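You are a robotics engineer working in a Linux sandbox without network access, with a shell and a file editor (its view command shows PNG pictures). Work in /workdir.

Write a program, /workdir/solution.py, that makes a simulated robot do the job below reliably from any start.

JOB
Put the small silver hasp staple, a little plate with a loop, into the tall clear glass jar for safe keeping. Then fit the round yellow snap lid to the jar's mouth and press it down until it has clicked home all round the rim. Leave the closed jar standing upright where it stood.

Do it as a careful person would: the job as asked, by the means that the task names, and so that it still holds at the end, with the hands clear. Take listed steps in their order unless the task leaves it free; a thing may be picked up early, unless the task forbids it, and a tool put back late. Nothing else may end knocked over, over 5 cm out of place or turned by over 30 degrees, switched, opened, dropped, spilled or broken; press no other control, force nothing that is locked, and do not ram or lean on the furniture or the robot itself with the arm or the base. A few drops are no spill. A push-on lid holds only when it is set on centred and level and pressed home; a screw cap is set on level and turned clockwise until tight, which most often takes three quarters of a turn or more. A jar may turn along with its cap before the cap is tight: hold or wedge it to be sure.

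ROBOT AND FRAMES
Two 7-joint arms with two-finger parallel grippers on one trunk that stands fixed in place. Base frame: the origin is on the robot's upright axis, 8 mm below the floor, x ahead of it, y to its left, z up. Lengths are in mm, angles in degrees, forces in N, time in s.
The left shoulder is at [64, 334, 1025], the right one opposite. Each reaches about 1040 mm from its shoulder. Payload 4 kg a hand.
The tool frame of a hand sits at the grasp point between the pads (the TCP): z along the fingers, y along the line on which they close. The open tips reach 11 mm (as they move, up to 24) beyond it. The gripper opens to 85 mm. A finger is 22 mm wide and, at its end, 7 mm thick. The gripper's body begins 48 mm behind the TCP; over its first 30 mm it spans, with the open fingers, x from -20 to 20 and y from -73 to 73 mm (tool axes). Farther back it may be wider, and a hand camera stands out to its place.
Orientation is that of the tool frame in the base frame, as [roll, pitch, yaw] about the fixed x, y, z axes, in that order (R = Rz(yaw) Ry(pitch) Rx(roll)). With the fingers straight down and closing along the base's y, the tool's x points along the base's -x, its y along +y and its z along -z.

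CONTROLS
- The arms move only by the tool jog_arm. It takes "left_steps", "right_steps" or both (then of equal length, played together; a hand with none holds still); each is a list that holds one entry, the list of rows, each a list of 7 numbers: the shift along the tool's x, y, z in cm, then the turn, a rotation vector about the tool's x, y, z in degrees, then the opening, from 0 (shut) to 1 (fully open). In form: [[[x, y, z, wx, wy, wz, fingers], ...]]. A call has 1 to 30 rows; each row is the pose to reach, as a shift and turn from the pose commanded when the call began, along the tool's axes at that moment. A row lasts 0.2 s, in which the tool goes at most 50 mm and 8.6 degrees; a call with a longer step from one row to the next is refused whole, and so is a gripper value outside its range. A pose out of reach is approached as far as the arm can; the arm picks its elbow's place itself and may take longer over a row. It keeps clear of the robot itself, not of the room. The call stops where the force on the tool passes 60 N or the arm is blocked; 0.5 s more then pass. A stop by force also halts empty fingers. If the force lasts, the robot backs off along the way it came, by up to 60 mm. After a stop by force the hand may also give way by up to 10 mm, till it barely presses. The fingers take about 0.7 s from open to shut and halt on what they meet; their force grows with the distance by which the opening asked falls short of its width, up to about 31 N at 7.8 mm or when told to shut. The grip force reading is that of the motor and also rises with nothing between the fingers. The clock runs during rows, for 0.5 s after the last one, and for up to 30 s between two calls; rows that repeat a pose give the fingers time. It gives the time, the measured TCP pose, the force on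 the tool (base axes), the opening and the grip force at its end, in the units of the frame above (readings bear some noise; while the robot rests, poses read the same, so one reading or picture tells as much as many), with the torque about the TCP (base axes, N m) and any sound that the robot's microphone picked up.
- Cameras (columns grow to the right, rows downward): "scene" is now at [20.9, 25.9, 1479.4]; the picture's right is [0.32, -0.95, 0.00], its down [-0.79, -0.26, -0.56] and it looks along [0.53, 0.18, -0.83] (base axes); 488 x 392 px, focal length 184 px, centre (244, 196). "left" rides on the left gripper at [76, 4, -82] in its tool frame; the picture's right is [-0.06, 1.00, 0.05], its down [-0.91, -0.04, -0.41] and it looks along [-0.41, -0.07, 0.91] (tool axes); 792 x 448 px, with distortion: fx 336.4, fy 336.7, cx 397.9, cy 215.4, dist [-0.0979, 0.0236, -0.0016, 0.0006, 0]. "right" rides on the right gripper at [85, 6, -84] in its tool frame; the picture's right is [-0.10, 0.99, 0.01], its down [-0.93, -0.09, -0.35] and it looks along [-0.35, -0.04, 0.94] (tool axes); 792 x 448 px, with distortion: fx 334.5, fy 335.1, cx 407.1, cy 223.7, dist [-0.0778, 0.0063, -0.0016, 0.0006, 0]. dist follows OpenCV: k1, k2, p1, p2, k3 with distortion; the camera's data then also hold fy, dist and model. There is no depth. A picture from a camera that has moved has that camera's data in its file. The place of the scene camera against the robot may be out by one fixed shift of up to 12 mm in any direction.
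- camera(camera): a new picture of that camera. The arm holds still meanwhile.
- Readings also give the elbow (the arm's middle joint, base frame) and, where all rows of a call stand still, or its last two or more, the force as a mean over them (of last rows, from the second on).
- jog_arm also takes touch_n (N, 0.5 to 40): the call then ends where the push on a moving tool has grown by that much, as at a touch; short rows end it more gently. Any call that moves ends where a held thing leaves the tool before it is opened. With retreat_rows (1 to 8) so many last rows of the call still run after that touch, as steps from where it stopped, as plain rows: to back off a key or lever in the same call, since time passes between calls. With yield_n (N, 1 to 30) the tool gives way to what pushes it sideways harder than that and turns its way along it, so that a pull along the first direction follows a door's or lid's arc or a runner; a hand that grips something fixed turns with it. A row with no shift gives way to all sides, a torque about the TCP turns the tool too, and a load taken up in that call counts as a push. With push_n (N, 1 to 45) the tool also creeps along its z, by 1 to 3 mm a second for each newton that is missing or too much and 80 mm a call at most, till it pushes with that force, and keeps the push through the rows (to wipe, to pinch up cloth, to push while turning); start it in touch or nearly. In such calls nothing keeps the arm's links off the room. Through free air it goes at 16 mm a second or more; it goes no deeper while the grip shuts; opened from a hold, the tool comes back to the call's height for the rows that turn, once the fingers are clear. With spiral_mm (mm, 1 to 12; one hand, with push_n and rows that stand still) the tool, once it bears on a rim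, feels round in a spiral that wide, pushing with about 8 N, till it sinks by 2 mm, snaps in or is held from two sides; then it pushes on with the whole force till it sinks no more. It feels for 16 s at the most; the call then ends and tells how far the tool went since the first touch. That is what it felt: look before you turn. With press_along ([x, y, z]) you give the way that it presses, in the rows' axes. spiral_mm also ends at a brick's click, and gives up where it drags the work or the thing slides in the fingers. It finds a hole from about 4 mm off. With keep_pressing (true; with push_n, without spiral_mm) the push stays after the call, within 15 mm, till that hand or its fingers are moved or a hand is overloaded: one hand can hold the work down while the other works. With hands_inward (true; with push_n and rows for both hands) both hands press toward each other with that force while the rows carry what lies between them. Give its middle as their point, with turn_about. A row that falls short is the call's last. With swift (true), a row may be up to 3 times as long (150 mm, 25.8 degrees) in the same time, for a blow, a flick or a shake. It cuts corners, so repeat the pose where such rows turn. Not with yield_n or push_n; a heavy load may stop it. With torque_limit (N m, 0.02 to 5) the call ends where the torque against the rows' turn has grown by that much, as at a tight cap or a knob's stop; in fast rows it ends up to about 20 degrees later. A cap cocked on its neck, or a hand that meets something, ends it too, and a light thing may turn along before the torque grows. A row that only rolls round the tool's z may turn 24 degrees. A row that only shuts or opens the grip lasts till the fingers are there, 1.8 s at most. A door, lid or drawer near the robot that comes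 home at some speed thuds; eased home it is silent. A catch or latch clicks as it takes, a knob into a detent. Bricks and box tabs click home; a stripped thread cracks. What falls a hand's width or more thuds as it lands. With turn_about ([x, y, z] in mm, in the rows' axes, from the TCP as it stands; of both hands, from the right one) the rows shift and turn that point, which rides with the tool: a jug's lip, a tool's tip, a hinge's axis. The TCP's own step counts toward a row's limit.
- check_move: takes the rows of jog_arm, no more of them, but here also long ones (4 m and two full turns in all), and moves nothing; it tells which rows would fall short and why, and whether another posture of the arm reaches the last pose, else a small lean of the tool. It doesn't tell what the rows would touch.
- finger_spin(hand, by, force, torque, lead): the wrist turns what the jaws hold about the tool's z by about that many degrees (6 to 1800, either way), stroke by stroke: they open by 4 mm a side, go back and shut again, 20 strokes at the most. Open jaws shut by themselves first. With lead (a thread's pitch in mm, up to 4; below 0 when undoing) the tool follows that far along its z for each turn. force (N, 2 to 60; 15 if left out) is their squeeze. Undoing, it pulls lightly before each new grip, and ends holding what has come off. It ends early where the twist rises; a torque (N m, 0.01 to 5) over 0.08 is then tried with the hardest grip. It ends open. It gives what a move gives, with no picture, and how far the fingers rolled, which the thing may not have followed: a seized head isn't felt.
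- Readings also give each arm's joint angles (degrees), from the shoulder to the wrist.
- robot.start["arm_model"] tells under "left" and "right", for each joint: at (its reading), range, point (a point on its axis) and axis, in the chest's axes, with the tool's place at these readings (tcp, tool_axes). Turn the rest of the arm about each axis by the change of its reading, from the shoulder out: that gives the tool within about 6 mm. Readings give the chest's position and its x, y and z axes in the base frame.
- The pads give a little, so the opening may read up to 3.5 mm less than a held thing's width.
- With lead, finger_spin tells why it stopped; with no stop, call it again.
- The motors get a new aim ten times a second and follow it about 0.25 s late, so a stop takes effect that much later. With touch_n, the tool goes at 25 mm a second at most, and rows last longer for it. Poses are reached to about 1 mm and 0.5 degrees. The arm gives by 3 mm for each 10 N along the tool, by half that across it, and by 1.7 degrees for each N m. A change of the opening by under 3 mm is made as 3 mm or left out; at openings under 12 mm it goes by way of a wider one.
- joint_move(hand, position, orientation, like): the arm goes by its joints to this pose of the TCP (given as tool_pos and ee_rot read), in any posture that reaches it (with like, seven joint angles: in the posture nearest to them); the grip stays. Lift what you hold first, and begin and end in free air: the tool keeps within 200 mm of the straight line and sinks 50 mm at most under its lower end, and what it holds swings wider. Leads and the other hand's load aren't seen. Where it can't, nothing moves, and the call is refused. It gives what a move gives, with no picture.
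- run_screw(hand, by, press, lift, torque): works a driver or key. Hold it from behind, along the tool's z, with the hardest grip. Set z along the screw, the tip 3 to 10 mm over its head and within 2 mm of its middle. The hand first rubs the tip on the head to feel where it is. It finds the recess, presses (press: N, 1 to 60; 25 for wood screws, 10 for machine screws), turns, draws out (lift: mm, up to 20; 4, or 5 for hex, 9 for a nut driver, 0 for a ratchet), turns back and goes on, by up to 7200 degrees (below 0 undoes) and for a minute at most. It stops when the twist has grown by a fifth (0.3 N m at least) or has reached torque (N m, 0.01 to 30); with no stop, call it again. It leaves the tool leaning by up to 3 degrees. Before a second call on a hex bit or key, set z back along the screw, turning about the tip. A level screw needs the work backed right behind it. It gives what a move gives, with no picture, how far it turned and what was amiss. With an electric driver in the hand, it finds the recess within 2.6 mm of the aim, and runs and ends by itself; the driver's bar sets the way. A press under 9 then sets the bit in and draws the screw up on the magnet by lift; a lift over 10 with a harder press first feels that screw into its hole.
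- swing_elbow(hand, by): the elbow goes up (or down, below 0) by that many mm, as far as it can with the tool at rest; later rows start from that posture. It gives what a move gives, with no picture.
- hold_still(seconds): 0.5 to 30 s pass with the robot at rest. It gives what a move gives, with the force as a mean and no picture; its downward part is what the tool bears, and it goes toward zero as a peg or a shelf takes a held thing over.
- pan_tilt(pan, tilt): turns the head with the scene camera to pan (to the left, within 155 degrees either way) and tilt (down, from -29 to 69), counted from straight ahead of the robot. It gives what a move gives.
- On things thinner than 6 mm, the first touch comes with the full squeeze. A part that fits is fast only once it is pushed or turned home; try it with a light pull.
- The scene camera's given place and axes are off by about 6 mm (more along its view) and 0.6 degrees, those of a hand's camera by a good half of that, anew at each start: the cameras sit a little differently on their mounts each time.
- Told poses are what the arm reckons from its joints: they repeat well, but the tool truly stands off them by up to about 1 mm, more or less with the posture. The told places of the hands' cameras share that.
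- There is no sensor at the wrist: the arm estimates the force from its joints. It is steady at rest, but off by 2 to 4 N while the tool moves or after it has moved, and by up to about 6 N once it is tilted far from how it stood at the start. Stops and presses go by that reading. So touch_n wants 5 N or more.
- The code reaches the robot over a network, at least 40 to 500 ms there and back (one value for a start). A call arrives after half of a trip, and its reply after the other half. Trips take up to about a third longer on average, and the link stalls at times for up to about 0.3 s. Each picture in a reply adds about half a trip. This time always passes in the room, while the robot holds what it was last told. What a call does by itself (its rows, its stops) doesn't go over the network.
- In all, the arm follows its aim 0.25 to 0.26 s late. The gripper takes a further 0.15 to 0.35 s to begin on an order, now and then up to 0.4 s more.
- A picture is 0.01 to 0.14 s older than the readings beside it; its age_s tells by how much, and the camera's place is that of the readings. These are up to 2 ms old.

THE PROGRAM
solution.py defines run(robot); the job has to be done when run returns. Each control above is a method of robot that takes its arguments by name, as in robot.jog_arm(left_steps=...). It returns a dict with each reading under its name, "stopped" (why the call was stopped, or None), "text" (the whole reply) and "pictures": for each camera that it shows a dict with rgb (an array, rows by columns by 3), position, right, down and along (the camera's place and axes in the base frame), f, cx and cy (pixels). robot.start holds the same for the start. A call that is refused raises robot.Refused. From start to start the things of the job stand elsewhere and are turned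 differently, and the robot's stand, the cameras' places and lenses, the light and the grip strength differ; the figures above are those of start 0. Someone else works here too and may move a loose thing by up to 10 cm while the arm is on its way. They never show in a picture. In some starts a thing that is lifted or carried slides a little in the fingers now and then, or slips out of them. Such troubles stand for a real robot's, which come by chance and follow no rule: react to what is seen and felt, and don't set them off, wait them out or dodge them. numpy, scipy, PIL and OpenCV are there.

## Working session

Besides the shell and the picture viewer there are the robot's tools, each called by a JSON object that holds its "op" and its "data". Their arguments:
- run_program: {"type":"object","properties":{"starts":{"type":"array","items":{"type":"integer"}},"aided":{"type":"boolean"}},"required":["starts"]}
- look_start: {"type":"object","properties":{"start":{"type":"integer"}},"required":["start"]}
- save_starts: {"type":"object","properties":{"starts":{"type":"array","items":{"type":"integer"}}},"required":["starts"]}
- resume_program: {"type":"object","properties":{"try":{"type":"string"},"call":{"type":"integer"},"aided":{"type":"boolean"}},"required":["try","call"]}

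Start 0 reads:
clock: 0.0
left_tool_pos: [314.4, 207.0, 1216.1]
left_ee_rot: [-180.0, 0.0, 180.0]
left_wrist_force: [0.0, 0.0, 0.0]
left_moment: [0.0, 0.0, 0.0]
left_opening: 85.1
left_grasp_force: 0.2
left_joint angles: [44.9, -3.6, 17.6, 78.5, 1.1, 104.9, 153.0]
left_elbow: [47.0, 351.0, 1444.9]
right_tool_pos: [366.8, -83.3, 1142.6]
right_ee_rot: [-180.0, 0.0, -180.0]
right_wrist_force: [0.0, 0.0, 0.0]
right_moment: [0.0, 0.0, 0.0]
right_opening: 85.1
right_grasp_force: 0.0
right_joint angles: [36.9, 11.0, -2.3, 76.4, 0.4, 92.6, 140.9]
right_elbow: [127.1, -285.9, 1437.8]
chest position: [0.1, 0.1, 1024.9]
chest axes: [[1.0, -0.0002, 0.0], [0.0002, 1.0, 0.0], [0.0, 0.0, 1.0]]
head pan, tilt: [18.6, 55.9]
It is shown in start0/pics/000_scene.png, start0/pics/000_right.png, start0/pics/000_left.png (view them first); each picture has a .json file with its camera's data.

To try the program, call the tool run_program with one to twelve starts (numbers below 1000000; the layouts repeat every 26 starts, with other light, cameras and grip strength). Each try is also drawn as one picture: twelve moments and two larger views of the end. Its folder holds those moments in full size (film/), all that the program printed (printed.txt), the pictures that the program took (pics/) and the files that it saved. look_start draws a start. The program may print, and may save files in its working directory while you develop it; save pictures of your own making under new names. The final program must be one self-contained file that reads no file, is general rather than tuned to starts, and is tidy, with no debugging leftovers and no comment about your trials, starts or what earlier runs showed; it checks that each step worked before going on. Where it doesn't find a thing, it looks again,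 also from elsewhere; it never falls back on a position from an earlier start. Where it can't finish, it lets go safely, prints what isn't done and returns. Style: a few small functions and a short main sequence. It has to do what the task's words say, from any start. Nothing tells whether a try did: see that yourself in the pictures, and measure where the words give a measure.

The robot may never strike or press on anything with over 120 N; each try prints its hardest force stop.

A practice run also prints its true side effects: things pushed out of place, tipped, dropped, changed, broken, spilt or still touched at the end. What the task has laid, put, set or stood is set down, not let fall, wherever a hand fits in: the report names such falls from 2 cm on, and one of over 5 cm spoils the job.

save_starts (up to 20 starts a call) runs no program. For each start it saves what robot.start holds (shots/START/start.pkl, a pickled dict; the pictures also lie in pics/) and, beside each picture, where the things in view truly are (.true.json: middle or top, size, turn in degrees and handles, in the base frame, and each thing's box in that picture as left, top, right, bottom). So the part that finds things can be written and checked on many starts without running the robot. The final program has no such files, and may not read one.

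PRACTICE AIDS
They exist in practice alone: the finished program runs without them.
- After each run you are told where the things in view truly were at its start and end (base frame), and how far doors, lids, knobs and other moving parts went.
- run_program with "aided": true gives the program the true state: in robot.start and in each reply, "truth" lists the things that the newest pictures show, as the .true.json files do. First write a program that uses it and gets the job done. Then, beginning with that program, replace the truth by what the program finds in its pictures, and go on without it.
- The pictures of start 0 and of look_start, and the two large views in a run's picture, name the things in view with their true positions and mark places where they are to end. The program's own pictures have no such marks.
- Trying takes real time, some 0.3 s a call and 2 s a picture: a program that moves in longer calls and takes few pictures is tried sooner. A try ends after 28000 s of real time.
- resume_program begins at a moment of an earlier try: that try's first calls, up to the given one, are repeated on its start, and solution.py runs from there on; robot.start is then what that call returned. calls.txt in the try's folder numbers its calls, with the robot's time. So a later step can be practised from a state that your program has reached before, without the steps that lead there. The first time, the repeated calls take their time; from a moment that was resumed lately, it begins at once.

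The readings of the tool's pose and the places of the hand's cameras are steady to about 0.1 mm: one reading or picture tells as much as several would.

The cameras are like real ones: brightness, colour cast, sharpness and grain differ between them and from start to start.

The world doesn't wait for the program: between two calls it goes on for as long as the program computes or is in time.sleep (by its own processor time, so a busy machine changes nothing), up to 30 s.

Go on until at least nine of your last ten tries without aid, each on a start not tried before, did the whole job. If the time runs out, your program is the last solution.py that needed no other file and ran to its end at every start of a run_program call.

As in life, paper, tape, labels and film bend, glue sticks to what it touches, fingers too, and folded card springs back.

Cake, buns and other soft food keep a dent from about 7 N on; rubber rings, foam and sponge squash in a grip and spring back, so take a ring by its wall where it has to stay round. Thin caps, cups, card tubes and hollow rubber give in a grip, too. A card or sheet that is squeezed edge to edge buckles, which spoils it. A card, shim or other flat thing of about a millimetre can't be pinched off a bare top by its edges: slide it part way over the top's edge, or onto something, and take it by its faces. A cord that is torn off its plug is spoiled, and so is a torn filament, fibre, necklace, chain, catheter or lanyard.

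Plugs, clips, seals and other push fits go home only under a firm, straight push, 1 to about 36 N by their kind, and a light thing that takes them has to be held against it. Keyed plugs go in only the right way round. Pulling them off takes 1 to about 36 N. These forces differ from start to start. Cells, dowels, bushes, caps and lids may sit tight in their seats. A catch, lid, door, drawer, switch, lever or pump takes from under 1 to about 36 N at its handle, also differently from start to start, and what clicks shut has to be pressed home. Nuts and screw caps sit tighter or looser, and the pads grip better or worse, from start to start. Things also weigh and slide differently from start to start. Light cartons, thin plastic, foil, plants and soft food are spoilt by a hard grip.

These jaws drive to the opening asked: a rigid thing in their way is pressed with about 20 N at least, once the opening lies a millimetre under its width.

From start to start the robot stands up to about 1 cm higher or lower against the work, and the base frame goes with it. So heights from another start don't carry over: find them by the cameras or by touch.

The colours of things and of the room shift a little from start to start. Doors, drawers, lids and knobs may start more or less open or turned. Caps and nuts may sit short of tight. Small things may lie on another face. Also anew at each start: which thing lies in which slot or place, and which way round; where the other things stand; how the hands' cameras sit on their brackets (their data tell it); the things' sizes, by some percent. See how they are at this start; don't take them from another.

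```bash
cd /workdir; ls -laR . | head -50; cat start0/pics/*.json; nproc; python3 -c "import cv2, scipy, numpy; print(cv2.__version__, scipy.__version__, numpy.__version__)"
```

```text
.:
total 16
drwxr-xr-x  4 agent agent 4096 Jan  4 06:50 .
drwxr-xr-x 22 root  root  4096 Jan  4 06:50 ..
drwxr-xr-x  2 agent agent 4096 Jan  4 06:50 pics
drwxr-xr-x  3 agent agent 4096 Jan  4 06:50 start0

./pics:
total 8
drwxr-xr-x 2 agent agent 4096 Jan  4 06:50 .
drwxr-xr-x 4 agent agent 4096 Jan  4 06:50 ..

./start0:
total 12
drwxr-xr-x 3 agent agent 4096 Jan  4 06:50 .
drwxr-xr-x 4 agent agent 4096 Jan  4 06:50 ..
drwxr-xr-x 2 agent agent 4096 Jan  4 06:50 pics

./start0/pics:
total 1188
drwxr-xr-x 2 agent agent   4096 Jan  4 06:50 .
drwxr-xr-x 3 agent agent   4096 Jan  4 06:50 ..
-rw-r--r-- 1 agent agent    277 Jan  1  1970 000_left.json
-rw-r--r-- 1 agent agent 517984 Jan  1  1970 000_left.png
-rw-r--r-- 1 agent agent    276 Jan  1  1970 000_right.json
-rw-r--r-- 1 agent agent 408547 Jan  1  1970 000_right.png
-rw-r--r-- 1 agent agent    194 Jan  1  1970 000_scene.json
-rw-r--r-- 1 agent agent 264732 Jan  1  1970 000_scene.png
{"position": [238.7, 211.1, 1298.5], "right": [0.0594, 0.9972, -0.0446], "down": [0.9098, -0.0357, 0.4135], "along": [0.4107, -0.0651, -0.9095], "f": 336.4, "cx": 397.9, "cy": 215.4, "fy": 336.7, "dist": [-0.0979, 0.0236, -0.0016, 0.0006, 0], "model": "radial", "age_s": 0.029}{"position": [282.3, -78.5, 1227.5], "right": [0.1008, 0.9949, -0.0043], "down": [0.9304, -0.0928, 0.3546], "along": [0.3524, -0.0397, -0.935], "f": 334.5, "cx": 407.1, "cy": 223.7, "fy": 335.1, "dist": [-0.0778, 0.0063, -0.0016, 0.0006, 0], "model": "radial", "age_s": 0.032}{"position": [20.9, 25.9, 1479.4], "right": [0.3181, -0.9481, 0.0], "down": [-0.7855, -0.2635, -0.5599], "along":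 [0.5308, 0.1781, -0.8285], "f": 183.6, "cx": 244.0, "cy": 196.0, "age_s": 0.027}2
4.12.0 1.16.1 2.3.5
```

View /workdir/start0/pics/000_scene.png

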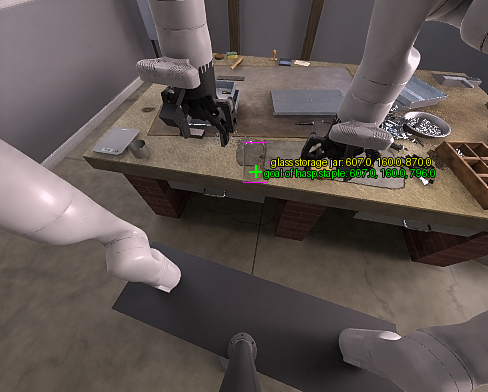

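View /workdir/start0/pics/000_right.png

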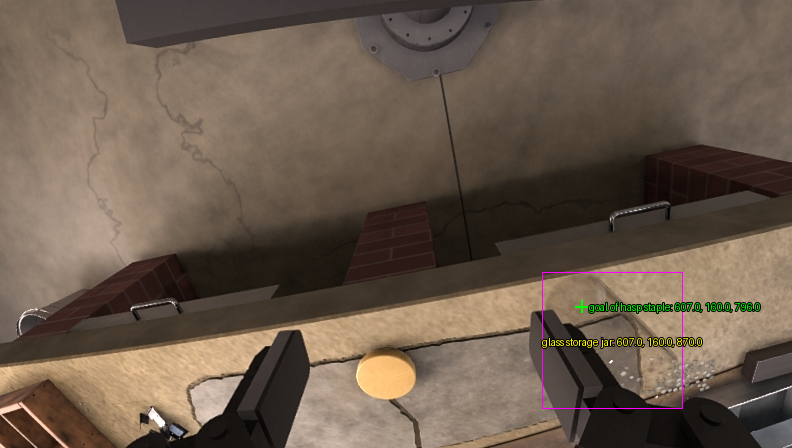

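View /workdir/start0/pics/000_left.png

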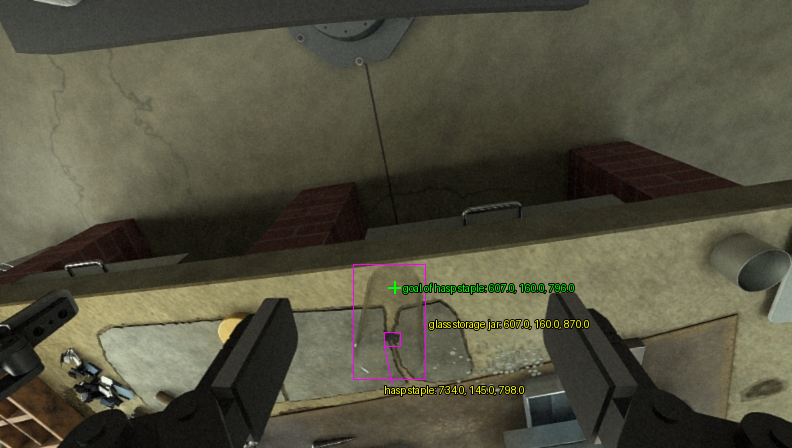

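{"op": "save_starts", "data": {"starts": [0,1,2,3,4,5,6,7,8,9,10,11,12,13,14,15,16,17,18,19]}}

```text
shots/0: start.pkl, pics/000_scene.true.json, pics/000_right.true.json, pics/000_left.true.json
shots/1: start.pkl, pics/000_scene.true.json, pics/000_right.true.json, pics/000_left.true.json
shots/2: start.pkl, pics/000_scene.true.json, pics/000_right.true.json, pics/000_left.true.json
shots/3: start.pkl, pics/000_scene.true.json, pics/000_right.true.json, pics/000_left.true.json
shots/4: start.pkl, pics/000_scene.true.json, pics/000_right.true.json, pics/000_left.true.json
shots/5: start.pkl, pics/000_scene.true.json, pics/000_right.true.json, pics/000_left.true.json
shots/6: start.pkl, pics/000_scene.true.json, pics/000_right.true.json, pics/000_left.true.json
shots/7: start.pkl, pics/000_scene.true.json, pics/000_right.true.json, pics/000_left.true.json
shots/8: start.pkl, pics/000_scene.true.json, pics/000_right.true.json, pics/000_left.true.json
shots/9: start.pkl, pics/000_scene.true.json, pics/000_right.true.json, pics/000_left.true.json
shots/10: start.pkl, pics/000_scene.true.json, pics/000_right.true.json, pics/000_left.true.json
shots/11: start.pkl, pics/000_scene.true.json, pics/000_right.true.json, pics/000_left.true.json
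shots/12: start.pkl, pics/000_scene.true.json, pics/000_right.true.json, pics/000_left.true.json
shots/13: start.pkl, pics/000_scene.true.json, pics/000_right.true.json, pics/000_left.true.json
shots/14: start.pkl, pics/000_scene.true.json, pics/000_right.true.json, pics/000_left.true.json
shots/15: start.pkl, pics/000_scene.true.json, pics/000_right.true.json, pics/000_left.true.json
shots/16: start.pkl, pics/000_scene.true.json, pics/000_right.true.json, pics/000_left.true.json
shots/17: start.pkl, pics/000_scene.true.json, pics/000_right.true.json, pics/000_left.true.json
shots/18: start.pkl, pics/000_scene.true.json, pics/000_right.true.json, pics/000_left.true.json
shots/19: start.pkl, pics/000_scene.true.json, pics/000_right.true.json, pics/000_left.true.json
```

{"op": "save_starts", "data": {"starts": [20,21,22,23,24,25,26,27,28,29,30,31]}}

```text
shots/20: start.pkl, pics/000_scene.true.json, pics/000_right.true.json, pics/000_left.true.json
shots/21: start.pkl, pics/000_scene.true.json, pics/000_right.true.json, pics/000_left.true.json
shots/22: start.pkl, pics/000_scene.true.json, pics/000_right.true.json, pics/000_left.true.json
shots/23: start.pkl, pics/000_scene.true.json, pics/000_right.true.json, pics/000_left.true.json
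shots/24: start.pkl, pics/000_scene.true.json, pics/000_right.true.json, pics/000_left.true.json
shots/25: start.pkl, pics/000_scene.true.json, pics/000_right.true.json, pics/000_left.true.json
shots/26: start.pkl, pics/000_scene.true.json, pics/000_right.true.json, pics/000_left.true.json
shots/27: start.pkl, pics/000_scene.true.json, pics/000_right.true.json, pics/000_left.true.json
shots/28: start.pkl, pics/000_scene.true.json, pics/000_right.true.json, pics/000_left.true.json
shots/29: start.pkl, pics/000_scene.true.json, pics/000_right.true.json, pics/000_left.true.json
shots/30: start.pkl, pics/000_scene.true.json, pics/000_right.true.json, pics/000_left.true.json
shots/31: start.pkl, pics/000_scene.true.json, pics/000_right.true.json, pics/000_left.true.json
```

```bash
cd /workdir; ls shots/0 shots/0/pics; cat shots/0/pics/*.true.json; echo; python3 -c "
import pickle
d=pickle.load(open('shots/0/start.pkl','rb'))
for k,v in d.items():
    if k=='pictures':
        for c,p in v.items(): print(c,{a:(b if a!='rgb' else b.shape) for a,b in p.items()})
    else: print(k,repr(v))
"
```

```text
shots/0:
pics
start.pkl

shots/0/pics:
000_left.json
000_left.png
000_left.true.json
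000_right.json
000_right.png
000_right.true.json
000_scene.json
000_scene.png
000_scene.true.json
{"time_s": 0.0, "things": [{"name": "hasp staple", "centre": [734.0, 145.0, 798.0], "size": [30.0, 22.0, 22.0], "yaw": 78.0, "tilt": 0, "foot_top_z": [788.0, 809.0], "box": [384, 332, 400, 346]}, {"name": "glass storage jar", "centre": [607.0, 160.0, 870.0], "size": [100.0, 100.0, 164.0], "yaw": 164.0, "tilt": 0, "foot_top_z": [788.0, 952.0], "box": [353, 264, 425, 379]}]}{"time_s": 0.0, "things": [{"name": "hasp staple", "centre": [734.0, 145.0, 798.0], "size": [30.0, 22.0, 22.0], "yaw": 78.0, "tilt": 0, "foot_top_z": [788.0, 809.0]}, {"name": "glass storage jar", "centre": [607.0, 160.0, 870.0], "size": [100.0, 100.0, 164.0], "yaw": 164.0, "tilt": 0, "foot_top_z": [788.0, 952.0], "box": [542, 272, 682, 408]}]}{"time_s": 0.0, "things": [{"name": "hasp staple", "centre": [734.0, 145.0, 798.0], "size": [30.0, 22.0, 22.0], "yaw": 78.0, "tilt": 0, "foot_top_z": [788.0, 809.0]}, {"name": "glass storage jar", "centre": [607.0, 160.0, 870.0], "size": [100.0, 100.0, 164.0], "yaw": 164.0, "tilt": 0, "foot_top_z": [788.0, 952.0], "box": [243, 142, 267, 182]}]}
stopped None
text 'clock: 0.0\nleft_tool_pos: [314.4, 207.0, 1216.1]\nleft_ee_rot: [-180.0, 0.0, 180.0]\nleft_wrist_force: [0.0, 0.0, 0.0]\nleft_moment: [0.0, 0.0, 0.0]\nleft_opening: 85.1\nleft_grasp_force: 0.2\nleft_joint angles: [44.9, -3.6, 17.6, 78.5, 1.1, 104.9, 153.0]\nleft_elbow: [47.0, 351.0, 1444.9]\nright_tool_pos: [366.8, -83.3, 1142.6]\nright_ee_rot: [-180.0, 0.0, -180.0]\nright_wrist_force: [0.0, 0.0, 0.0]\nright_moment: [0.0, 0.0, 0.0]\nright_opening: 85.1\nright_grasp_force: 0.0\nright_joint angles: [36.9, 11.0, -2.3, 76.4, 0.4, 92.6, 140.9]\nright_elbow: [127.1, -285.9, 1437.8]\nchest position: [0.1, 0.1, 1024.9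]\nchest axes: [[1.0, -0.0002, 0.0], [0.0002, 1.0, 0.0], [0.0, 0.0, 1.0]]\nhead pan, tilt: [18.6, 55.9]'
clock 0.0
left_tool_pos [314.4, 207.0, 1216.1]
left_ee_rot [-180.0, 0.0, 180.0]
left_wrist_force [0.0, 0.0, 0.0]
left_moment [0.0, 0.0, 0.0]
left_opening 85.1
left_grasp_force 0.2
left_joint angles [44.9, -3.6, 17.6, 78.5, 1.1, 104.9, 153.0]
left_elbow [47.0, 351.0, 1444.9]
right_tool_pos [366.8, -83.3, 1142.6]
right_ee_rot [-180.0, 0.0, -180.0]
right_wrist_force [0.0, 0.0, 0.0]
right_moment [0.0, 0.0, 0.0]
right_opening 85.1
right_grasp_force 0.0
right_joint angles [36.9, 11.0, -2.3, 76.4, 0.4, 92.6, 140.9]
right_elbow [127.1, -285.9, 1437.8]
chest position [0.1, 0.1, 1024.9]
chest axes [[1.0, -0.0002, 0.0], [0.0002, 1.0, 0.0], [0.0, 0.0, 1.0]]
head pan, tilt [18.6, 55.9]
scene {'position': array([  20.9,   25.9, 1479.4]), 'right': array([ 0.3181, -0.9481,  0.    ]), 'down': array([-0.7855, -0.2635, -0.5599]), 'along': array([ 0.5308,  0.1781, -0.8285]), 'f': 183.6, 'cx': 244.0, 'cy': 196.0, 'age_s': 0.027, 'rgb': (392, 488, 3)}
right {'position': array([ 282.3,  -78.5, 1227.5]), 'right': array([ 0.1008,  0.9949, -0.0043]), 'down': array([ 0.9304, -0.0928,  0.3546]), 'along': array([ 0.3524, -0.0397, -0.935 ]), 'f': 334.5, 'cx': 407.1, 'cy': 223.7, 'fy': 335.1, 'dist': array([-0.0778,  0.0063, -0.0016,  0.0006,  0.    ]), 'model': 'radial', 'age_s': 0.032, 'rgb': (448, 792, 3)}
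left {'position': array([ 238.7,  211.1, 1298.5]), 'right': array([ 0.0594,  0.9972, -0.0446]), 'down': array([ 0.9098, -0.0357,  0.4135]), 'along': array([ 0.4107, -0.0651, -0.9095]), 'f': 336.4, 'cx': 397.9, 'cy': 215.4, 'fy': 336.7, 'dist': array([-0.0979,  0.0236, -0.0016,  0.0006,  0.    ]), 'model': 'radial', 'age_s': 0.029, 'rgb': (448, 792, 3)}
arm_model {'left': {'at': [44.88, -3.56, 17.56, 78.5, 1.12, 104.91, 152.96], 'range': [[-175.0, 175.0], [-126.0, 126.0], [-175.0, 175.0], [2.0, 145.0], [-175.0, 175.0], [-117.0, 117.0], [-175.0, 175.0]], 'point': [[60.0, 330.0, -128.4], [63.8, 333.8, 0.0], [59.0, 347.5, 210.0], [46.9, 351.1, 420.1], [223.3, 253.8, 473.7], [314.4, 207.0, 501.0], [314.3, 207.0, 333.5]], 'axis': [[0.0, 0.0, -1.0], [0.7056, 0.7086, 0.0], [-0.0439, 0.0438, 0.9981], [0.4593, 0.8881, -0.0187], [0.8606, -0.4396, 0.257], [0.4549, 0.8906, 0.0002], [-0.0003, 0.0003, -1.0]], 'slides': [False, False, False, False, False, False, False], 'tcp': [314.2, 207.0, 191.5], 'tool_axes': [[-1.0, 0.0003, 0.0003], [0.0003, 1.0, 0.0003], [-0.0003, 0.0003, -1.0]]}, 'right': {'at': [36.86, 11.01, -2.29, 76.42, 0.44, 92.61, 140.93], 'range': [[-175.0, 175.0], [-126.0, 126.0], [-175.0, 175.0], [2.0, 145.0], [-175.0, 175.0], [-117.0, 117.0], [-175.0, 175.0]], 'point': [[60.0, -330.0, -128.4], [63.2, -334.3, 0.0], [99.2, -315.3, 206.5], [127.3, -286.2, 413.1], [284.9, -150.0, 422.5], [367.0, -83.1, 427.3], [366.8, -83.1, 259.8]], 'axis': [[0.0, 0.0, 1.0], [-0.5998, 0.8001, 0.0], [-0.1529, -0.1146, -0.9816], [-0.6308, 0.7759, 0.0076], [-0.7754, -0.6299, -0.045], [-0.6305, 0.7762, 0.0], [0.0004, 0.0004, 1.0]], 'slides': [False, False, False, False, False, False, False], 'tcp': [366.7, -83.1, 117.8], 'tool_axes': [[-1.0, -0.0003, 0.0004], [-0.0003, 1.0, -0.0004], [-0.0004,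 -0.0004, -1.0]]}}
```

```bash
cd /workdir; python3 -c "
import pickle,json,glob
for s in range(32):
    d=pickle.load(open(f'shots/{s}/start.pkl','rb'))
    T={}
    for f in glob.glob(f'shots/{s}/pics/*.true.json'):
        j=json.load(open(f))
        for t in (j if isinstance(j,list) else j.get('things',[])):
            T[t['name']]=t
    print(s,d['left_tool_pos'],d['right_tool_pos'],d['head pan, tilt'],d['chest position'])
    for n,t in T.items(): print('    ',{k:v for k,v in t.items() if k!='box'})
"
```

```text
0 [314.4, 207.0, 1216.1] [366.8, -83.3, 1142.6] [18.6, 55.9] [0.1, 0.1, 1024.9]
     {'name': 'hasp staple', 'centre': [734.0, 145.0, 798.0], 'size': [30.0, 22.0, 22.0], 'yaw': 78.0, 'tilt': 0, 'foot_top_z': [788.0, 809.0]}
     {'name': 'glass storage jar', 'centre': [607.0, 160.0, 870.0], 'size': [100.0, 100.0, 164.0], 'yaw': 164.0, 'tilt': 0, 'foot_top_z': [788.0, 952.0]}
1 [315.4, 565.4, 1129.4] [344.8, -148.8, 1200.5] [-3.8, 36.0] [0.0, -0.0, 1024.7]
     {'name': 'hasp staple', 'centre': [777.0, 283.0, 785.0], 'size': [30.0, 22.0, 22.0], 'yaw': 75.0, 'tilt': 0, 'foot_top_z': [774.0, 796.0]}
     {'name': 'glass storage jar', 'centre': [737.0, -33.0, 856.0], 'size': [100.0, 100.0, 164.0], 'yaw': -55.0, 'tilt': 0, 'foot_top_z': [774.0, 938.0]}
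2 [271.8, 604.3, 1136.0] [359.5, -109.3, 1214.2] [-3.4, 38.0] [0.1, -0.0, 1024.9]
     {'name': 'hasp staple', 'centre': [720.0, 370.0, 791.0], 'size': [30.0, 22.0, 22.0], 'yaw': -52.0, 'tilt': 0, 'foot_top_z': [781.0, 802.0]}
     {'name': 'glass storage jar', 'centre': [796.0, 110.0, 863.0], 'size': [100.0, 100.0, 164.0], 'yaw': -179.0, 'tilt': 0, 'foot_top_z': [781.0, 945.0]}
3 [343.6, 535.1, 1173.5] [373.7, -268.4, 1142.3] [-0.7, 39.5] [0.1, -0.1, 1024.9]
     {'name': 'hasp staple', 'centre': [848.0, 78.0, 798.0], 'size': [30.0, 22.0, 22.0], 'yaw': -124.0, 'tilt': 0, 'foot_top_z': [787.0, 809.0]}
     {'name': 'glass storage jar', 'centre': [704.0, -85.0, 869.0], 'size': [100.0, 100.0, 164.0], 'yaw': 176.0, 'tilt': 0, 'foot_top_z': [787.0, 951.0]}
4 [358.1, 115.1, 1192.2] [335.3, -170.7, 1215.1] [7.0, 41.7] [-0.0, -0.1, 1024.8]
     {'name': 'hasp staple', 'centre': [673.0, 41.0, 788.0], 'size': [30.0, 22.0, 22.0], 'yaw': 179.0, 'tilt': 0, 'foot_top_z': [778.0, 799.0]}
     {'name': 'glass storage jar', 'centre': [744.0, -39.0, 860.0], 'size': [100.0, 100.0, 164.0], 'yaw': 0.0, 'tilt': 0, 'foot_top_z': [778.0, 942.0]}
5 [248.3, 624.0, 1132.2] [374.6, -28.4, 1132.1] [-3.4, 49.9] [-0.1, -0.1, 1024.9]
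     {'name': 'hasp staple', 'centre': [683.0, 384.0, 788.0], 'size': [30.0, 22.0, 22.0], 'yaw': 149.0, 'tilt': 0, 'foot_top_z': [777.0, 798.0]}
     {'name': 'glass storage jar', 'centre': [765.0, 258.0, 859.0], 'size': [100.0, 100.0, 164.0], 'yaw': -23.0, 'tilt': 0, 'foot_top_z': [777.0, 941.0]}
6 [314.0, 207.8, 1199.9] [366.8, -85.9, 1185.0] [-4.0, 34.4] [-0.1, 0.0, 1024.9]
     {'name': 'hasp staple', 'centre': [715.0, 16.0, 797.0], 'size': [30.0, 22.0, 22.0], 'yaw': 72.0, 'tilt': 0, 'foot_top_z': [786.0, 808.0]}
     {'name': 'glass storage jar', 'centre': [680.0, 170.0, 868.0], 'size': [100.0, 100.0, 164.0], 'yaw': 99.0, 'tilt': 0, 'foot_top_z': [786.0, 950.0]}
7 [340.7, 159.9, 1189.1] [343.0, -153.7, 1204.5] [-8.9, 53.2] [-0.1, 0.1, 1024.7]
     {'name': 'hasp staple', 'centre': [813.0, 90.0, 781.0], 'size': [30.0, 22.0, 22.0], 'yaw': -28.0, 'tilt': 0, 'foot_top_z': [770.0, 792.0]}
     {'name': 'glass storage jar', 'centre': [715.0, 57.0, 852.0], 'size': [100.0, 100.0, 164.0], 'yaw': -66.0, 'tilt': 0, 'foot_top_z': [770.0, 934.0]}
8 [424.6, 175.6, 1134.2] [338.9, -163.3, 1188.9] [3.1, 32.4] [-0.0, 0.2, 1024.8]
     {'name': 'hasp staple', 'centre': [661.0, 178.0, 790.0], 'size': [30.0, 22.0, 22.0], 'yaw': 2.0, 'tilt': 0, 'foot_top_z': [780.0, 801.0]}
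     {'name': 'glass storage jar', 'centre': [699.0, 2.0, 862.0], 'size': [100.0, 100.0, 164.0], 'yaw': -57.0, 'tilt': 0, 'foot_top_z': [780.0, 944.0]}
9 [272.0, 607.4, 1139.2] [361.5, -104.8, 1199.7] [1.0, 37.7] [0.1, -0.0, 1024.8]
     {'name': 'hasp staple', 'centre': [747.0, 303.0, 795.0], 'size': [30.0, 22.0, 22.0], 'yaw': 11.0, 'tilt': 0, 'foot_top_z': [784.0, 805.0]}
     {'name': 'glass storage jar', 'centre': [777.0, 157.0, 866.0], 'size': [100.0, 100.0, 164.0], 'yaw': -143.0, 'tilt': 0, 'foot_top_z': [784.0, 948.0]}
10 [318.2, 200.7, 1208.5] [355.7, -122.0, 1215.6] [3.8, 43.4] [-0.1, -0.0, 1024.8]
     {'name': 'hasp staple', 'centre': [720.0, 273.0, 789.0], 'size': [30.0, 22.0, 22.0], 'yaw': 49.0, 'tilt': 0, 'foot_top_z': [778.0, 799.0]}
     {'name': 'glass storage jar', 'centre': [725.0, 112.0, 860.0], 'size': [100.0, 100.0, 164.0], 'yaw': -136.0, 'tilt': 0, 'foot_top_z': [778.0, 942.0]}
11 [437.3, 142.2, 1129.9] [334.2, -172.9, 1197.3] [-9.0, 58.5] [-0.1, -0.0, 1024.8]
     {'name': 'hasp staple', 'centre': [712.0, 135.0, 786.0], 'size': [30.0, 22.0, 22.0], 'yaw': -56.0, 'tilt': 0, 'foot_top_z': [775.0, 796.0]}
     {'name': 'glass storage jar', 'centre': [591.0, -30.0, 857.0], 'size': [100.0, 100.0, 164.0], 'yaw': -179.0, 'tilt': 0, 'foot_top_z': [775.0, 939.0]}
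12 [413.7, 199.8, 1142.1] [361.9, -102.7, 1162.7] [3.8, 51.0] [0.1, -0.1, 1024.8]
     {'name': 'hasp staple', 'centre': [696.0, 297.0, 798.0], 'size': [30.0, 22.0, 22.0], 'yaw': 58.0, 'tilt': 0, 'foot_top_z': [787.0, 808.0]}
     {'name': 'glass storage jar', 'centre': [759.0, 12.0, 869.0], 'size': [100.0, 100.0, 164.0], 'yaw': -14.0, 'tilt': 0, 'foot_top_z': [787.0, 951.0]}
13 [370.9, 62.4, 1135.6] [350.3, -297.4, 1179.3] [-24.9, 36.5] [-0.1, -0.1, 1024.8]
     {'name': 'hasp staple', 'centre': [872.0, 35.0, 791.0], 'size': [30.0, 22.0, 22.0], 'yaw': -174.0, 'tilt': 0, 'foot_top_z': [780.0, 801.0]}
     {'name': 'glass storage jar', 'centre': [763.0, -179.0, 862.0], 'size': [100.0, 100.0, 164.0], 'yaw': -79.0, 'tilt': 0, 'foot_top_z': [780.0, 944.0]}
14 [348.0, 143.8, 1215.7] [410.8, -205.8, 1138.8] [-3.8, 35.3] [0.0, -0.0, 1024.9]
     {'name': 'hasp staple', 'centre': [746.0, 101.0, 794.0], 'size': [30.0, 22.0, 22.0], 'yaw': 71.0, 'tilt': 0, 'foot_top_z': [783.0, 805.0]}
     {'name': 'glass storage jar', 'centre': [748.0, -51.0, 865.0], 'size': [100.0, 100.0, 164.0], 'yaw': -40.0, 'tilt': 0, 'foot_top_z': [783.0, 947.0]}
     {'name': 'lid', 'centre': [632.0, -251.0, 796.0], 'size': [100.0, 100.0, 25.0], 'yaw': -87.0, 'tilt': 0, 'foot_top_z': [783.0, 809.0]}
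15 [405.8, 217.6, 1139.4] [358.8, -113.0, 1200.5] [6.9, 49.2] [-0.1, 0.1, 1024.8]
     {'name': 'hasp staple', 'centre': [834.0, 14.0, 795.0], 'size': [30.0, 22.0, 22.0], 'yaw': 70.0, 'tilt': 0, 'foot_top_z': [784.0, 805.0]}
     {'name': 'glass storage jar', 'centre': [775.0, 97.0, 866.0], 'size': [100.0, 100.0, 164.0], 'yaw': 85.0, 'tilt': 0, 'foot_top_z': [784.0, 948.0]}
16 [283.4, 600.0, 1201.1] [361.6, -104.8, 1192.7] [14.9, 47.5] [-0.0, 0.0, 1024.8]
     {'name': 'hasp staple', 'centre': [744.0, 329.0, 791.0], 'size': [30.0, 22.0, 22.0], 'yaw': -129.0, 'tilt': 0, 'foot_top_z': [781.0, 802.0]}
     {'name': 'glass storage jar', 'centre': [778.0, 100.0, 863.0], 'size': [100.0, 100.0, 164.0], 'yaw': -119.0, 'tilt': 0, 'foot_top_z': [781.0, 945.0]}
17 [307.3, 217.9, 1235.4] [358.9, -112.5, 1176.2] [-0.8, 51.5] [-0.0, 0.1, 1024.9]
     {'name': 'hasp staple', 'centre': [825.0, 279.0, 782.0], 'size': [30.0, 22.0, 22.0], 'yaw': -18.0, 'tilt': 0, 'foot_top_z': [771.0, 792.0]}
     {'name': 'glass storage jar', 'centre': [697.0, 202.0, 853.0], 'size': [100.0, 100.0, 164.0], 'yaw': 17.0, 'tilt': 0, 'foot_top_z': [771.0, 935.0]}
18 [437.3, 141.4, 1140.8] [391.5, -241.4, 1140.8] [-14.0, 50.3] [-0.2, 0.2, 1024.9]
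     {'name': 'hasp staple', 'centre': [751.0, 5.0, 796.0], 'size': [30.0, 22.0, 22.0], 'yaw': -73.0, 'tilt': 0, 'foot_top_z': [786.0, 807.0]}
     {'name': 'glass storage jar', 'centre': [752.0, -78.0, 868.0], 'size': [100.0, 100.0, 164.0], 'yaw': -136.0, 'tilt': 0, 'foot_top_z': [786.0, 950.0]}
19 [290.5, 239.3, 1252.3] [371.9, -54.2, 1142.2] [21.1, 39.9] [0.0, 0.1, 1024.7]
     {'name': 'hasp staple', 'centre': [601.0, 294.0, 798.0], 'size': [30.0, 22.0, 22.0], 'yaw': 124.0, 'tilt': 0, 'foot_top_z': [787.0, 809.0]}
     {'name': 'glass storage jar', 'centre': [798.0, 238.0, 869.0], 'size': [100.0, 100.0, 164.0], 'yaw': -177.0, 'tilt': 0, 'foot_top_z': [787.0, 951.0]}
20 [372.4, 52.0, 1181.4] [287.1, -242.7, 1251.6] [-14.9, 41.6] [-0.1, -0.1, 1024.7]
     {'name': 'hasp staple', 'centre': [650.0, 44.0, 783.0], 'size': [30.0, 22.0, 22.0], 'yaw': 41.0, 'tilt': 0, 'foot_top_z': [772.0, 794.0]}
     {'name': 'glass storage jar', 'centre': [749.0, -152.0, 854.0], 'size': [100.0, 100.0, 164.0], 'yaw': -99.0, 'tilt': 0, 'foot_top_z': [772.0, 936.0]}
21 [440.3, 132.6, 1133.9] [411.2, -206.5, 1163.7] [-0.6, 30.8] [0.0, 0.0, 1024.7]
     {'name': 'hasp staple', 'centre': [688.0, 129.0, 790.0], 'size': [30.0, 22.0, 22.0], 'yaw': 109.0, 'tilt': 0, 'foot_top_z': [779.0, 800.0]}
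     {'name': 'glass storage jar', 'centre': [769.0, -27.0, 861.0], 'size': [100.0, 100.0, 164.0], 'yaw': 78.0, 'tilt': 0, 'foot_top_z': [779.0, 943.0]}
22 [429.5, 163.3, 1136.7] [418.3, -190.0, 1136.7] [7.8, 41.5] [-0.1, 0.1, 1024.7]
     {'name': 'hasp staple', 'centre': [695.0, 269.0, 792.0], 'size': [30.0, 22.0, 22.0], 'yaw': -79.0, 'tilt': 0, 'foot_top_z': [781.0, 803.0]}
     {'name': 'glass storage jar', 'centre': [845.0, 18.0, 863.0], 'size': [100.0, 100.0, 164.0], 'yaw': -140.0, 'tilt': 0, 'foot_top_z': [781.0, 945.0]}
23 [335.9, 168.6, 1190.8] [347.9, -142.5, 1180.9] [-6.3, 40.3] [-0.1, 0.0, 1024.8]
     {'name': 'hasp staple', 'centre': [584.0, 113.0, 787.0], 'size': [30.0, 22.0, 22.0], 'yaw': 57.0, 'tilt': 0, 'foot_top_z': [777.0, 798.0]}
     {'name': 'glass storage jar', 'centre': [603.0, 30.0, 859.0], 'size': [100.0, 100.0, 164.0], 'yaw': 80.0, 'tilt': 0, 'foot_top_z': [777.0, 941.0]}
24 [355.4, 123.5, 1188.1] [333.4, -174.1, 1175.1] [-7.5, 40.9] [0.1, -0.0, 1024.8]
     {'name': 'hasp staple', 'centre': [642.0, 42.0, 792.0], 'size': [30.0, 22.0, 22.0], 'yaw': -89.0, 'tilt': 0, 'foot_top_z': [781.0, 802.0]}
     {'name': 'glass storage jar', 'centre': [779.0, 13.0, 863.0], 'size': [100.0, 100.0, 164.0], 'yaw': -10.0, 'tilt': 0, 'foot_top_z': [781.0, 945.0]}
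25 [367.3, 80.2, 1164.7] [305.1, -220.0, 1223.2] [-4.3, 42.6] [0.0, 0.1, 1024.7]
     {'name': 'hasp staple', 'centre': [784.0, -13.0, 792.0], 'size': [30.0, 22.0, 22.0], 'yaw': -166.0, 'tilt': 0, 'foot_top_z': [781.0, 803.0]}
     {'name': 'glass storage jar', 'centre': [688.0, -102.0, 863.0], 'size': [100.0, 100.0, 164.0], 'yaw': 80.0, 'tilt': 0, 'foot_top_z': [781.0, 945.0]}
26 [402.1, 222.6, 1142.9] [362.0, -101.4, 1142.5] [-6.2, 41.0] [0.0, -0.0, 1024.9]
     {'name': 'hasp staple', 'centre': [734.0, 145.0, 798.0], 'size': [30.0, 22.0, 22.0], 'yaw': 78.0, 'tilt': 0, 'foot_top_z': [788.0, 809.0]}
     {'name': 'glass storage jar', 'centre': [607.0, 160.0, 870.0], 'size': [100.0, 100.0, 164.0], 'yaw': 164.0, 'tilt': 0, 'foot_top_z': [788.0, 952.0]}
27 [317.0, 565.8, 1159.8] [430.5, -161.6, 1151.1] [4.3, 38.3] [-0.2, 0.1, 1024.8]
     {'name': 'hasp staple', 'centre': [777.0, 283.0, 785.0], 'size': [30.0, 22.0, 22.0], 'yaw': 75.0, 'tilt': 0, 'foot_top_z': [774.0, 796.0]}
     {'name': 'glass storage jar', 'centre': [737.0, -33.0, 856.0], 'size': [100.0, 100.0, 164.0], 'yaw': -55.0, 'tilt': 0, 'foot_top_z': [774.0, 938.0]}
28 [278.5, 603.9, 1135.9] [359.2, -109.2, 1184.4] [10.0, 50.3] [-0.0, -0.0, 1024.9]
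     {'name': 'hasp staple', 'centre': [720.0, 371.0, 791.0], 'size': [30.0, 22.0, 22.0], 'yaw': -52.0, 'tilt': 0, 'foot_top_z': [781.0, 802.0]}
     {'name': 'glass storage jar', 'centre': [796.0, 110.0, 863.0], 'size': [100.0, 100.0, 164.0], 'yaw': -179.0, 'tilt': 0, 'foot_top_z': [781.0, 945.0]}
29 [368.3, 75.5, 1142.5] [305.6, -219.6, 1248.0] [6.0, 34.9] [-0.0, 0.0, 1024.7]
     {'name': 'hasp staple', 'centre': [848.0, 78.0, 798.0], 'size': [30.0, 22.0, 22.0], 'yaw': -124.0, 'tilt': 0, 'foot_top_z': [787.0, 809.0]}
     {'name': 'glass storage jar', 'centre': [704.0, -85.0, 869.0], 'size': [100.0, 100.0, 164.0], 'yaw': 176.0, 'tilt': 0, 'foot_top_z': [787.0, 951.0]}
30 [347.7, 144.4, 1164.4] [391.3, -240.2, 1153.9] [-1.3, 47.2] [0.1, -0.1, 1024.8]
     {'name': 'hasp staple', 'centre': [673.0, 41.0, 788.0], 'size': [30.0, 22.0, 22.0], 'yaw': 179.0, 'tilt': 0, 'foot_top_z': [778.0, 799.0]}
     {'name': 'glass storage jar', 'centre': [744.0, -39.0, 860.0], 'size': [100.0, 100.0, 164.0], 'yaw': 0.0, 'tilt': 0, 'foot_top_z': [778.0, 942.0]}
31 [248.9, 624.0, 1132.1] [375.9, -16.3, 1132.0] [4.6, 36.2] [-0.1, -0.1, 1024.8]
     {'name': 'hasp staple', 'centre': [683.0, 384.0, 788.0], 'size': [30.0, 22.0, 22.0], 'yaw': 149.0, 'tilt': 0, 'foot_top_z': [777.0, 798.0]}
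     {'name': 'glass storage jar', 'centre': [765.0, 258.0, 859.0], 'size': [100.0, 100.0, 164.0], 'yaw': -23.0, 'tilt': 0, 'foot_top_z': [777.0, 941.0]}
```

```bash
cd /workdir; mkdir -p tmp; cat > mont.py <<'E'
import sys,cv2,numpy as np
def mont(ims,cols,out,labels=None):
    h=max(i.shape[0] for i in ims); w=max(i.shape[1] for i in ims)
    rows=(len(ims)+cols-1)//cols
    M=np.zeros((rows*h,cols*w,3),np.uint8)
    for k,i in enumerate(ims):
        i=i.copy()
        if i.ndim==2: i=cv2.cvtColor(i,cv2.COLOR_GRAY2BGR)
        if labels: cv2.putText(i,str(labels[k]),(4,16),0,0.55,(0,255,0),1)
        M[k//cols*h:k//cols*h+i.shape[0],k%cols*w:k%cols*w+i.shape[1]]=i
    cv2.imwrite(out,M)
E
python3 -c "
from mont import *
mont([cv2.imread(f'shots/{s}/pics/000_scene.png')[:300] for s in range(1,13)],3,'tmp/a.png',list(range(1,13)))
mont([cv2.imread(f'shots/{s}/pics/000_scene.png')[:300] for s in range(13,25)],3,'tmp/b.png',list(range(13,25)))
"
```

```text
(no output)
```

View /workdir/tmp/a.png

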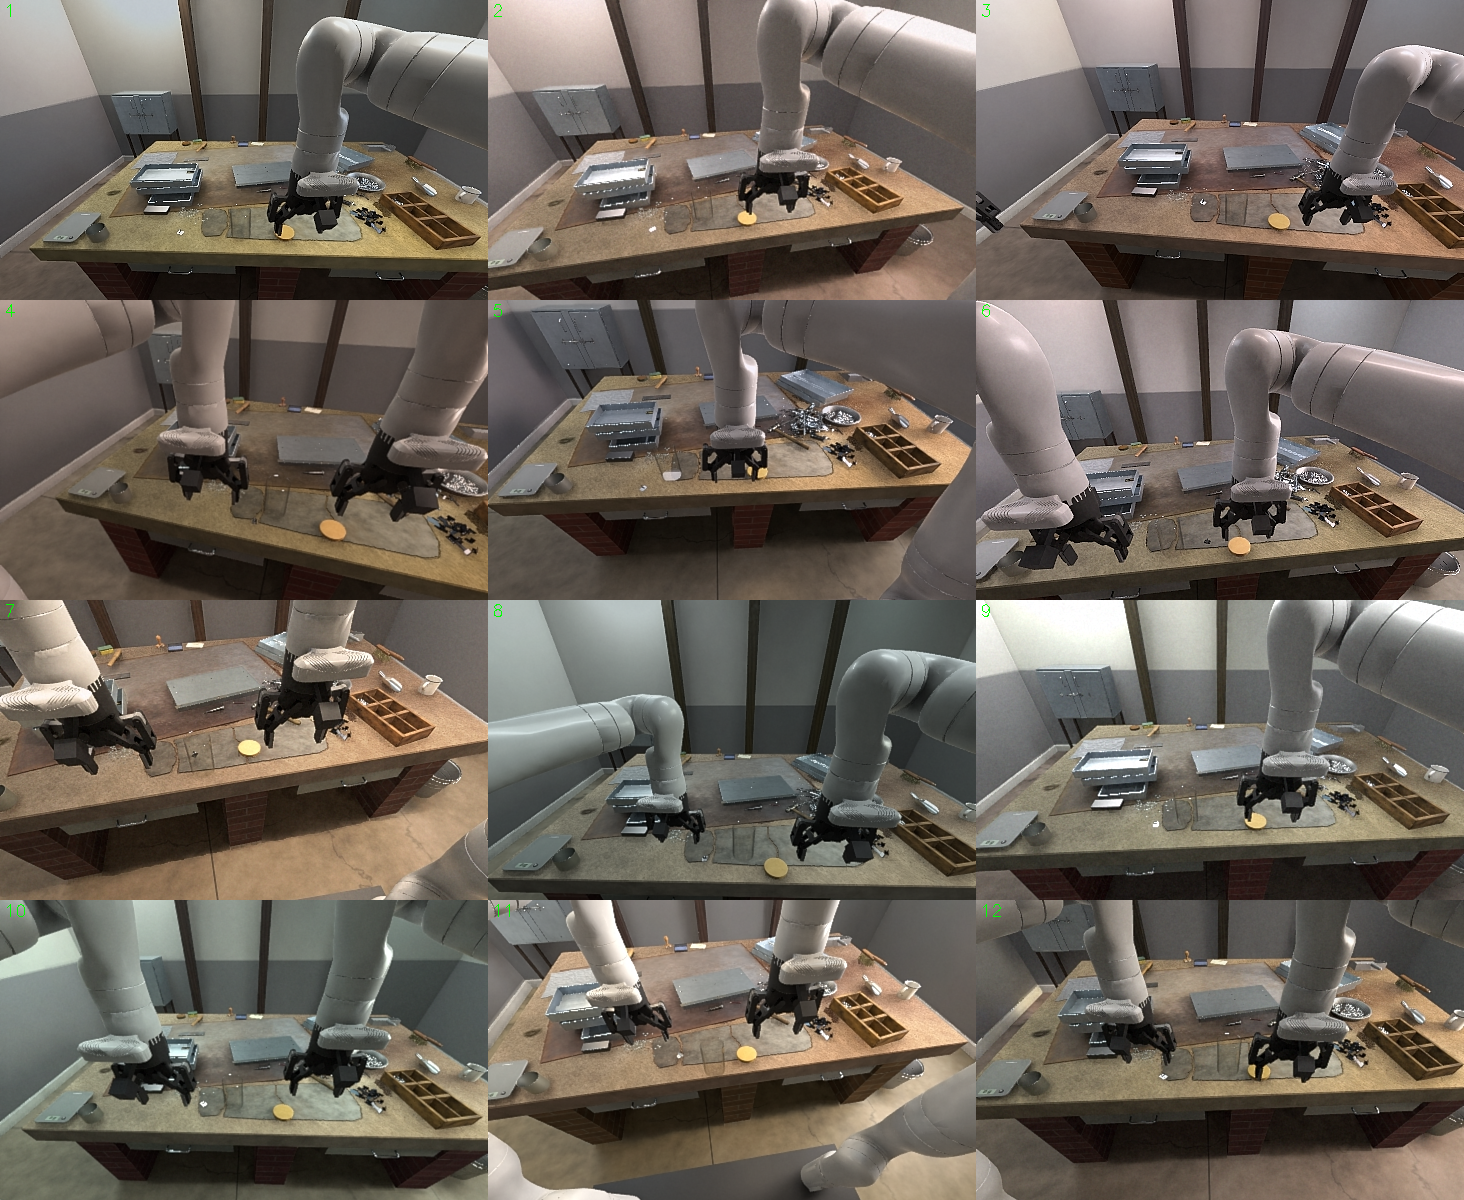

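View /workdir/tmp/b.png

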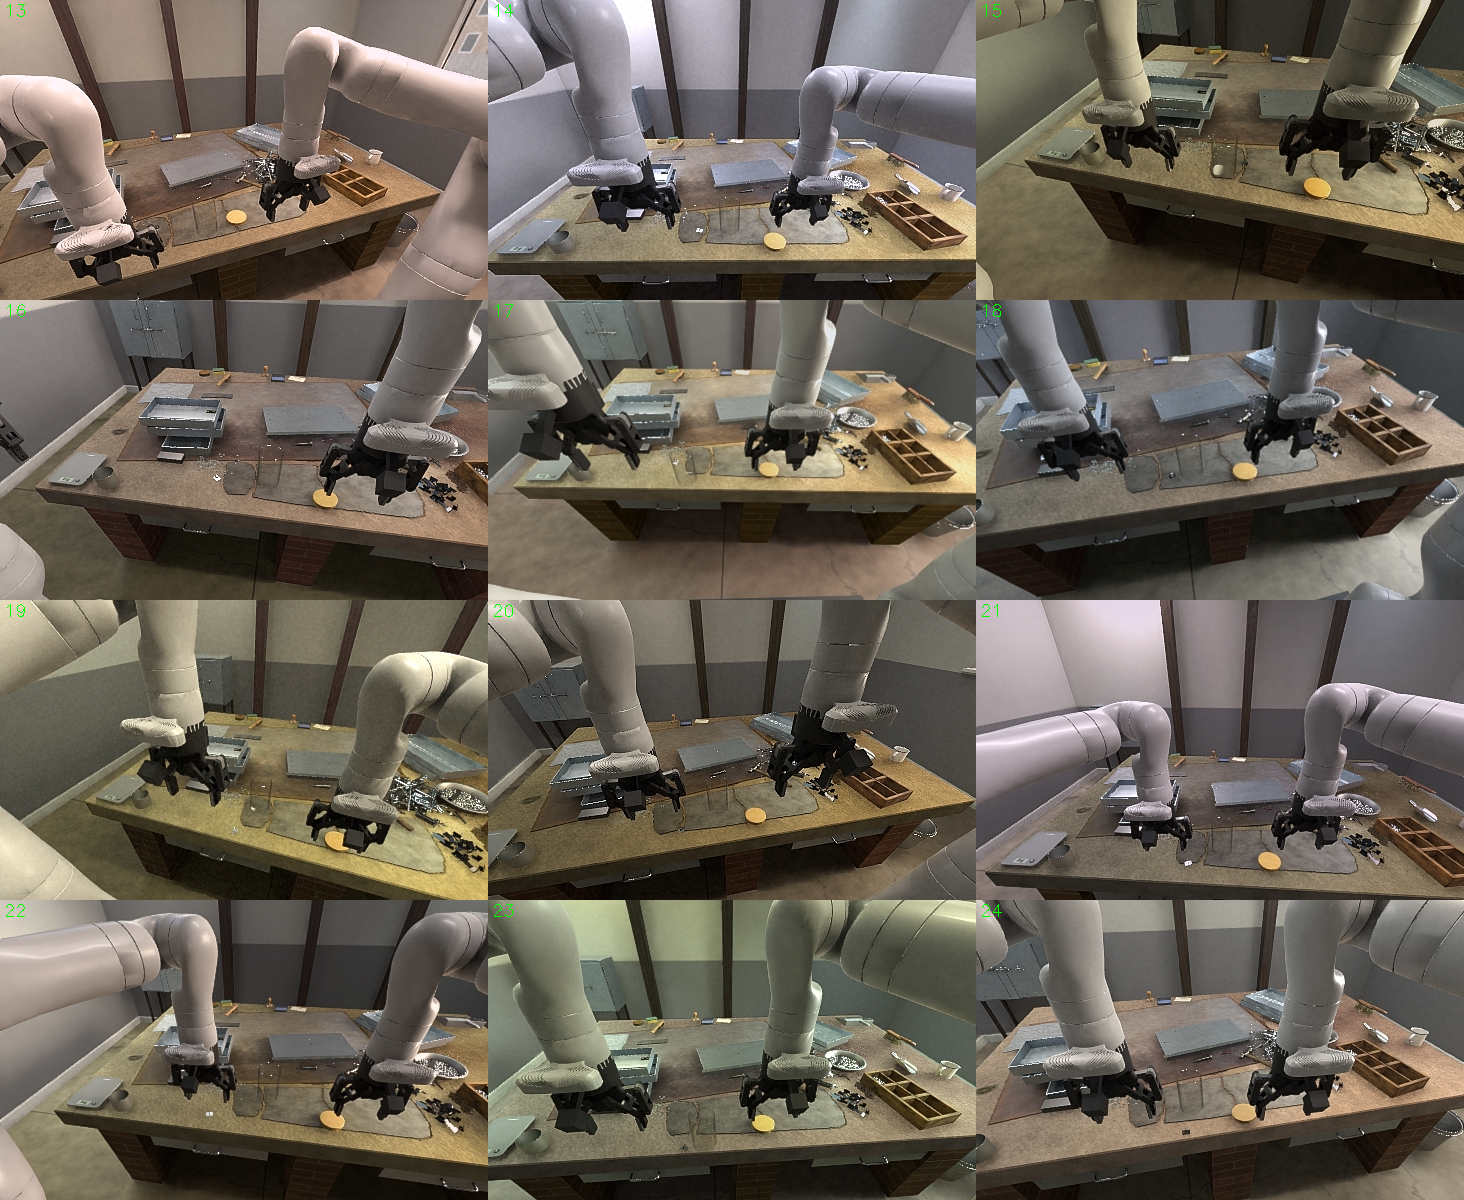

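```bash
cd /workdir; cat > solution.py <<'E'
import numpy as np, pickle
from scipy.spatial.transform import Rotation as Rot
DOWN=np.diag([-1.,1,-1])
class Bot:
    def __init__(s,robot):
        s.r=robot; s.st=robot.start; s.op={'left':1.,'right':1.}; s.T={}; s.note(s.st); s.pics=[]
    def note(s,rep):
        if 'left_tool_pos' in rep: s.st=rep
        t=rep.get('truth') or []
        if isinstance(t,dict): t=t.get('things',[])
        for x in t: s.T[x['name']]=x
        return rep
    def pose(s,h):
        return np.array(s.st[h+'_tool_pos']),Rot.from_euler('xyz',s.st[h+'_ee_rot'],degrees=True).as_matrix()
    def move(s,h,p,R=None,op=None,step=45,**kw):
        p0,R0=s.pose(h)
        R=R0 if R is None else R
        if op is not None: s.op[h]=op
        d=R0.T@(np.array(p)-p0); w=Rot.from_matrix(R0.T@R).as_rotvec(degrees=True)
        n=int(max(1,np.ceil(np.linalg.norm(d)/step),np.ceil(np.linalg.norm(w)/8)))
        rows=[[*(d*k/n/10),*(w*k/n),s.op[h]] for k in range(1,n+1)]
        rep=s.note(s.r.jog_arm(**{h+'_steps':[rows]},**kw))
        print(h,np.round(p),'->',rep[h+'_tool_pos'],rep[h+'_ee_rot'],rep['stopped'],list(rep.get('pictures',{})))
        return rep
    def cam(s,c):
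        rep=s.note(s.r.camera(camera=c)); return rep['pictures'][c]
def run(robot):
    b=Bot(robot)
    print(robot.start.get('truth'))
    r=b.move('left',[600,400,1150],DOWN); print(r['text']); print(r.keys())
    b.move('right',[620,-100,1100],DOWN)
    b.cam('left'); r=robot.camera(camera='right'); print(r['text'],r.keys()); b.note(r)
    print(b.T)
    J=np.array(b.T['glass storage jar']['centre']); S=np.array(b.T['hasp staple']['centre'])
    L=np.array(b.T['lid']['centre']) if 'lid' in b.T else np.array([690,-150,800])
    b.move('right',L+[0,0,100],DOWN); b.cam('right')
    b.move('right',L+[-80,0,60],Rot.from_euler('y',-30,degrees=True).as_matrix()@DOWN); b.cam('right')
    b.move('right',L+[0,0,300],DOWN)
    b.move('right',J+[20,0,200],DOWN); b.cam('right')
    b.move('right',J+[60,0,140],DOWN); b.cam('right')
    b.move('right',J+[0,0,250],DOWN)
    b.move('right',[500,-350,1150],DOWN)
    b.move('left',S+[0,0,300],DOWN); b.cam('left')
    b.move('left',S+[0,0,80],DOWN); b.cam('left')
    b.move('left',S+[0,0,80],DOWN,op=0); b.cam('left'); b.cam('scene')
    print(b.T)
E
```

```text
(no output)
```

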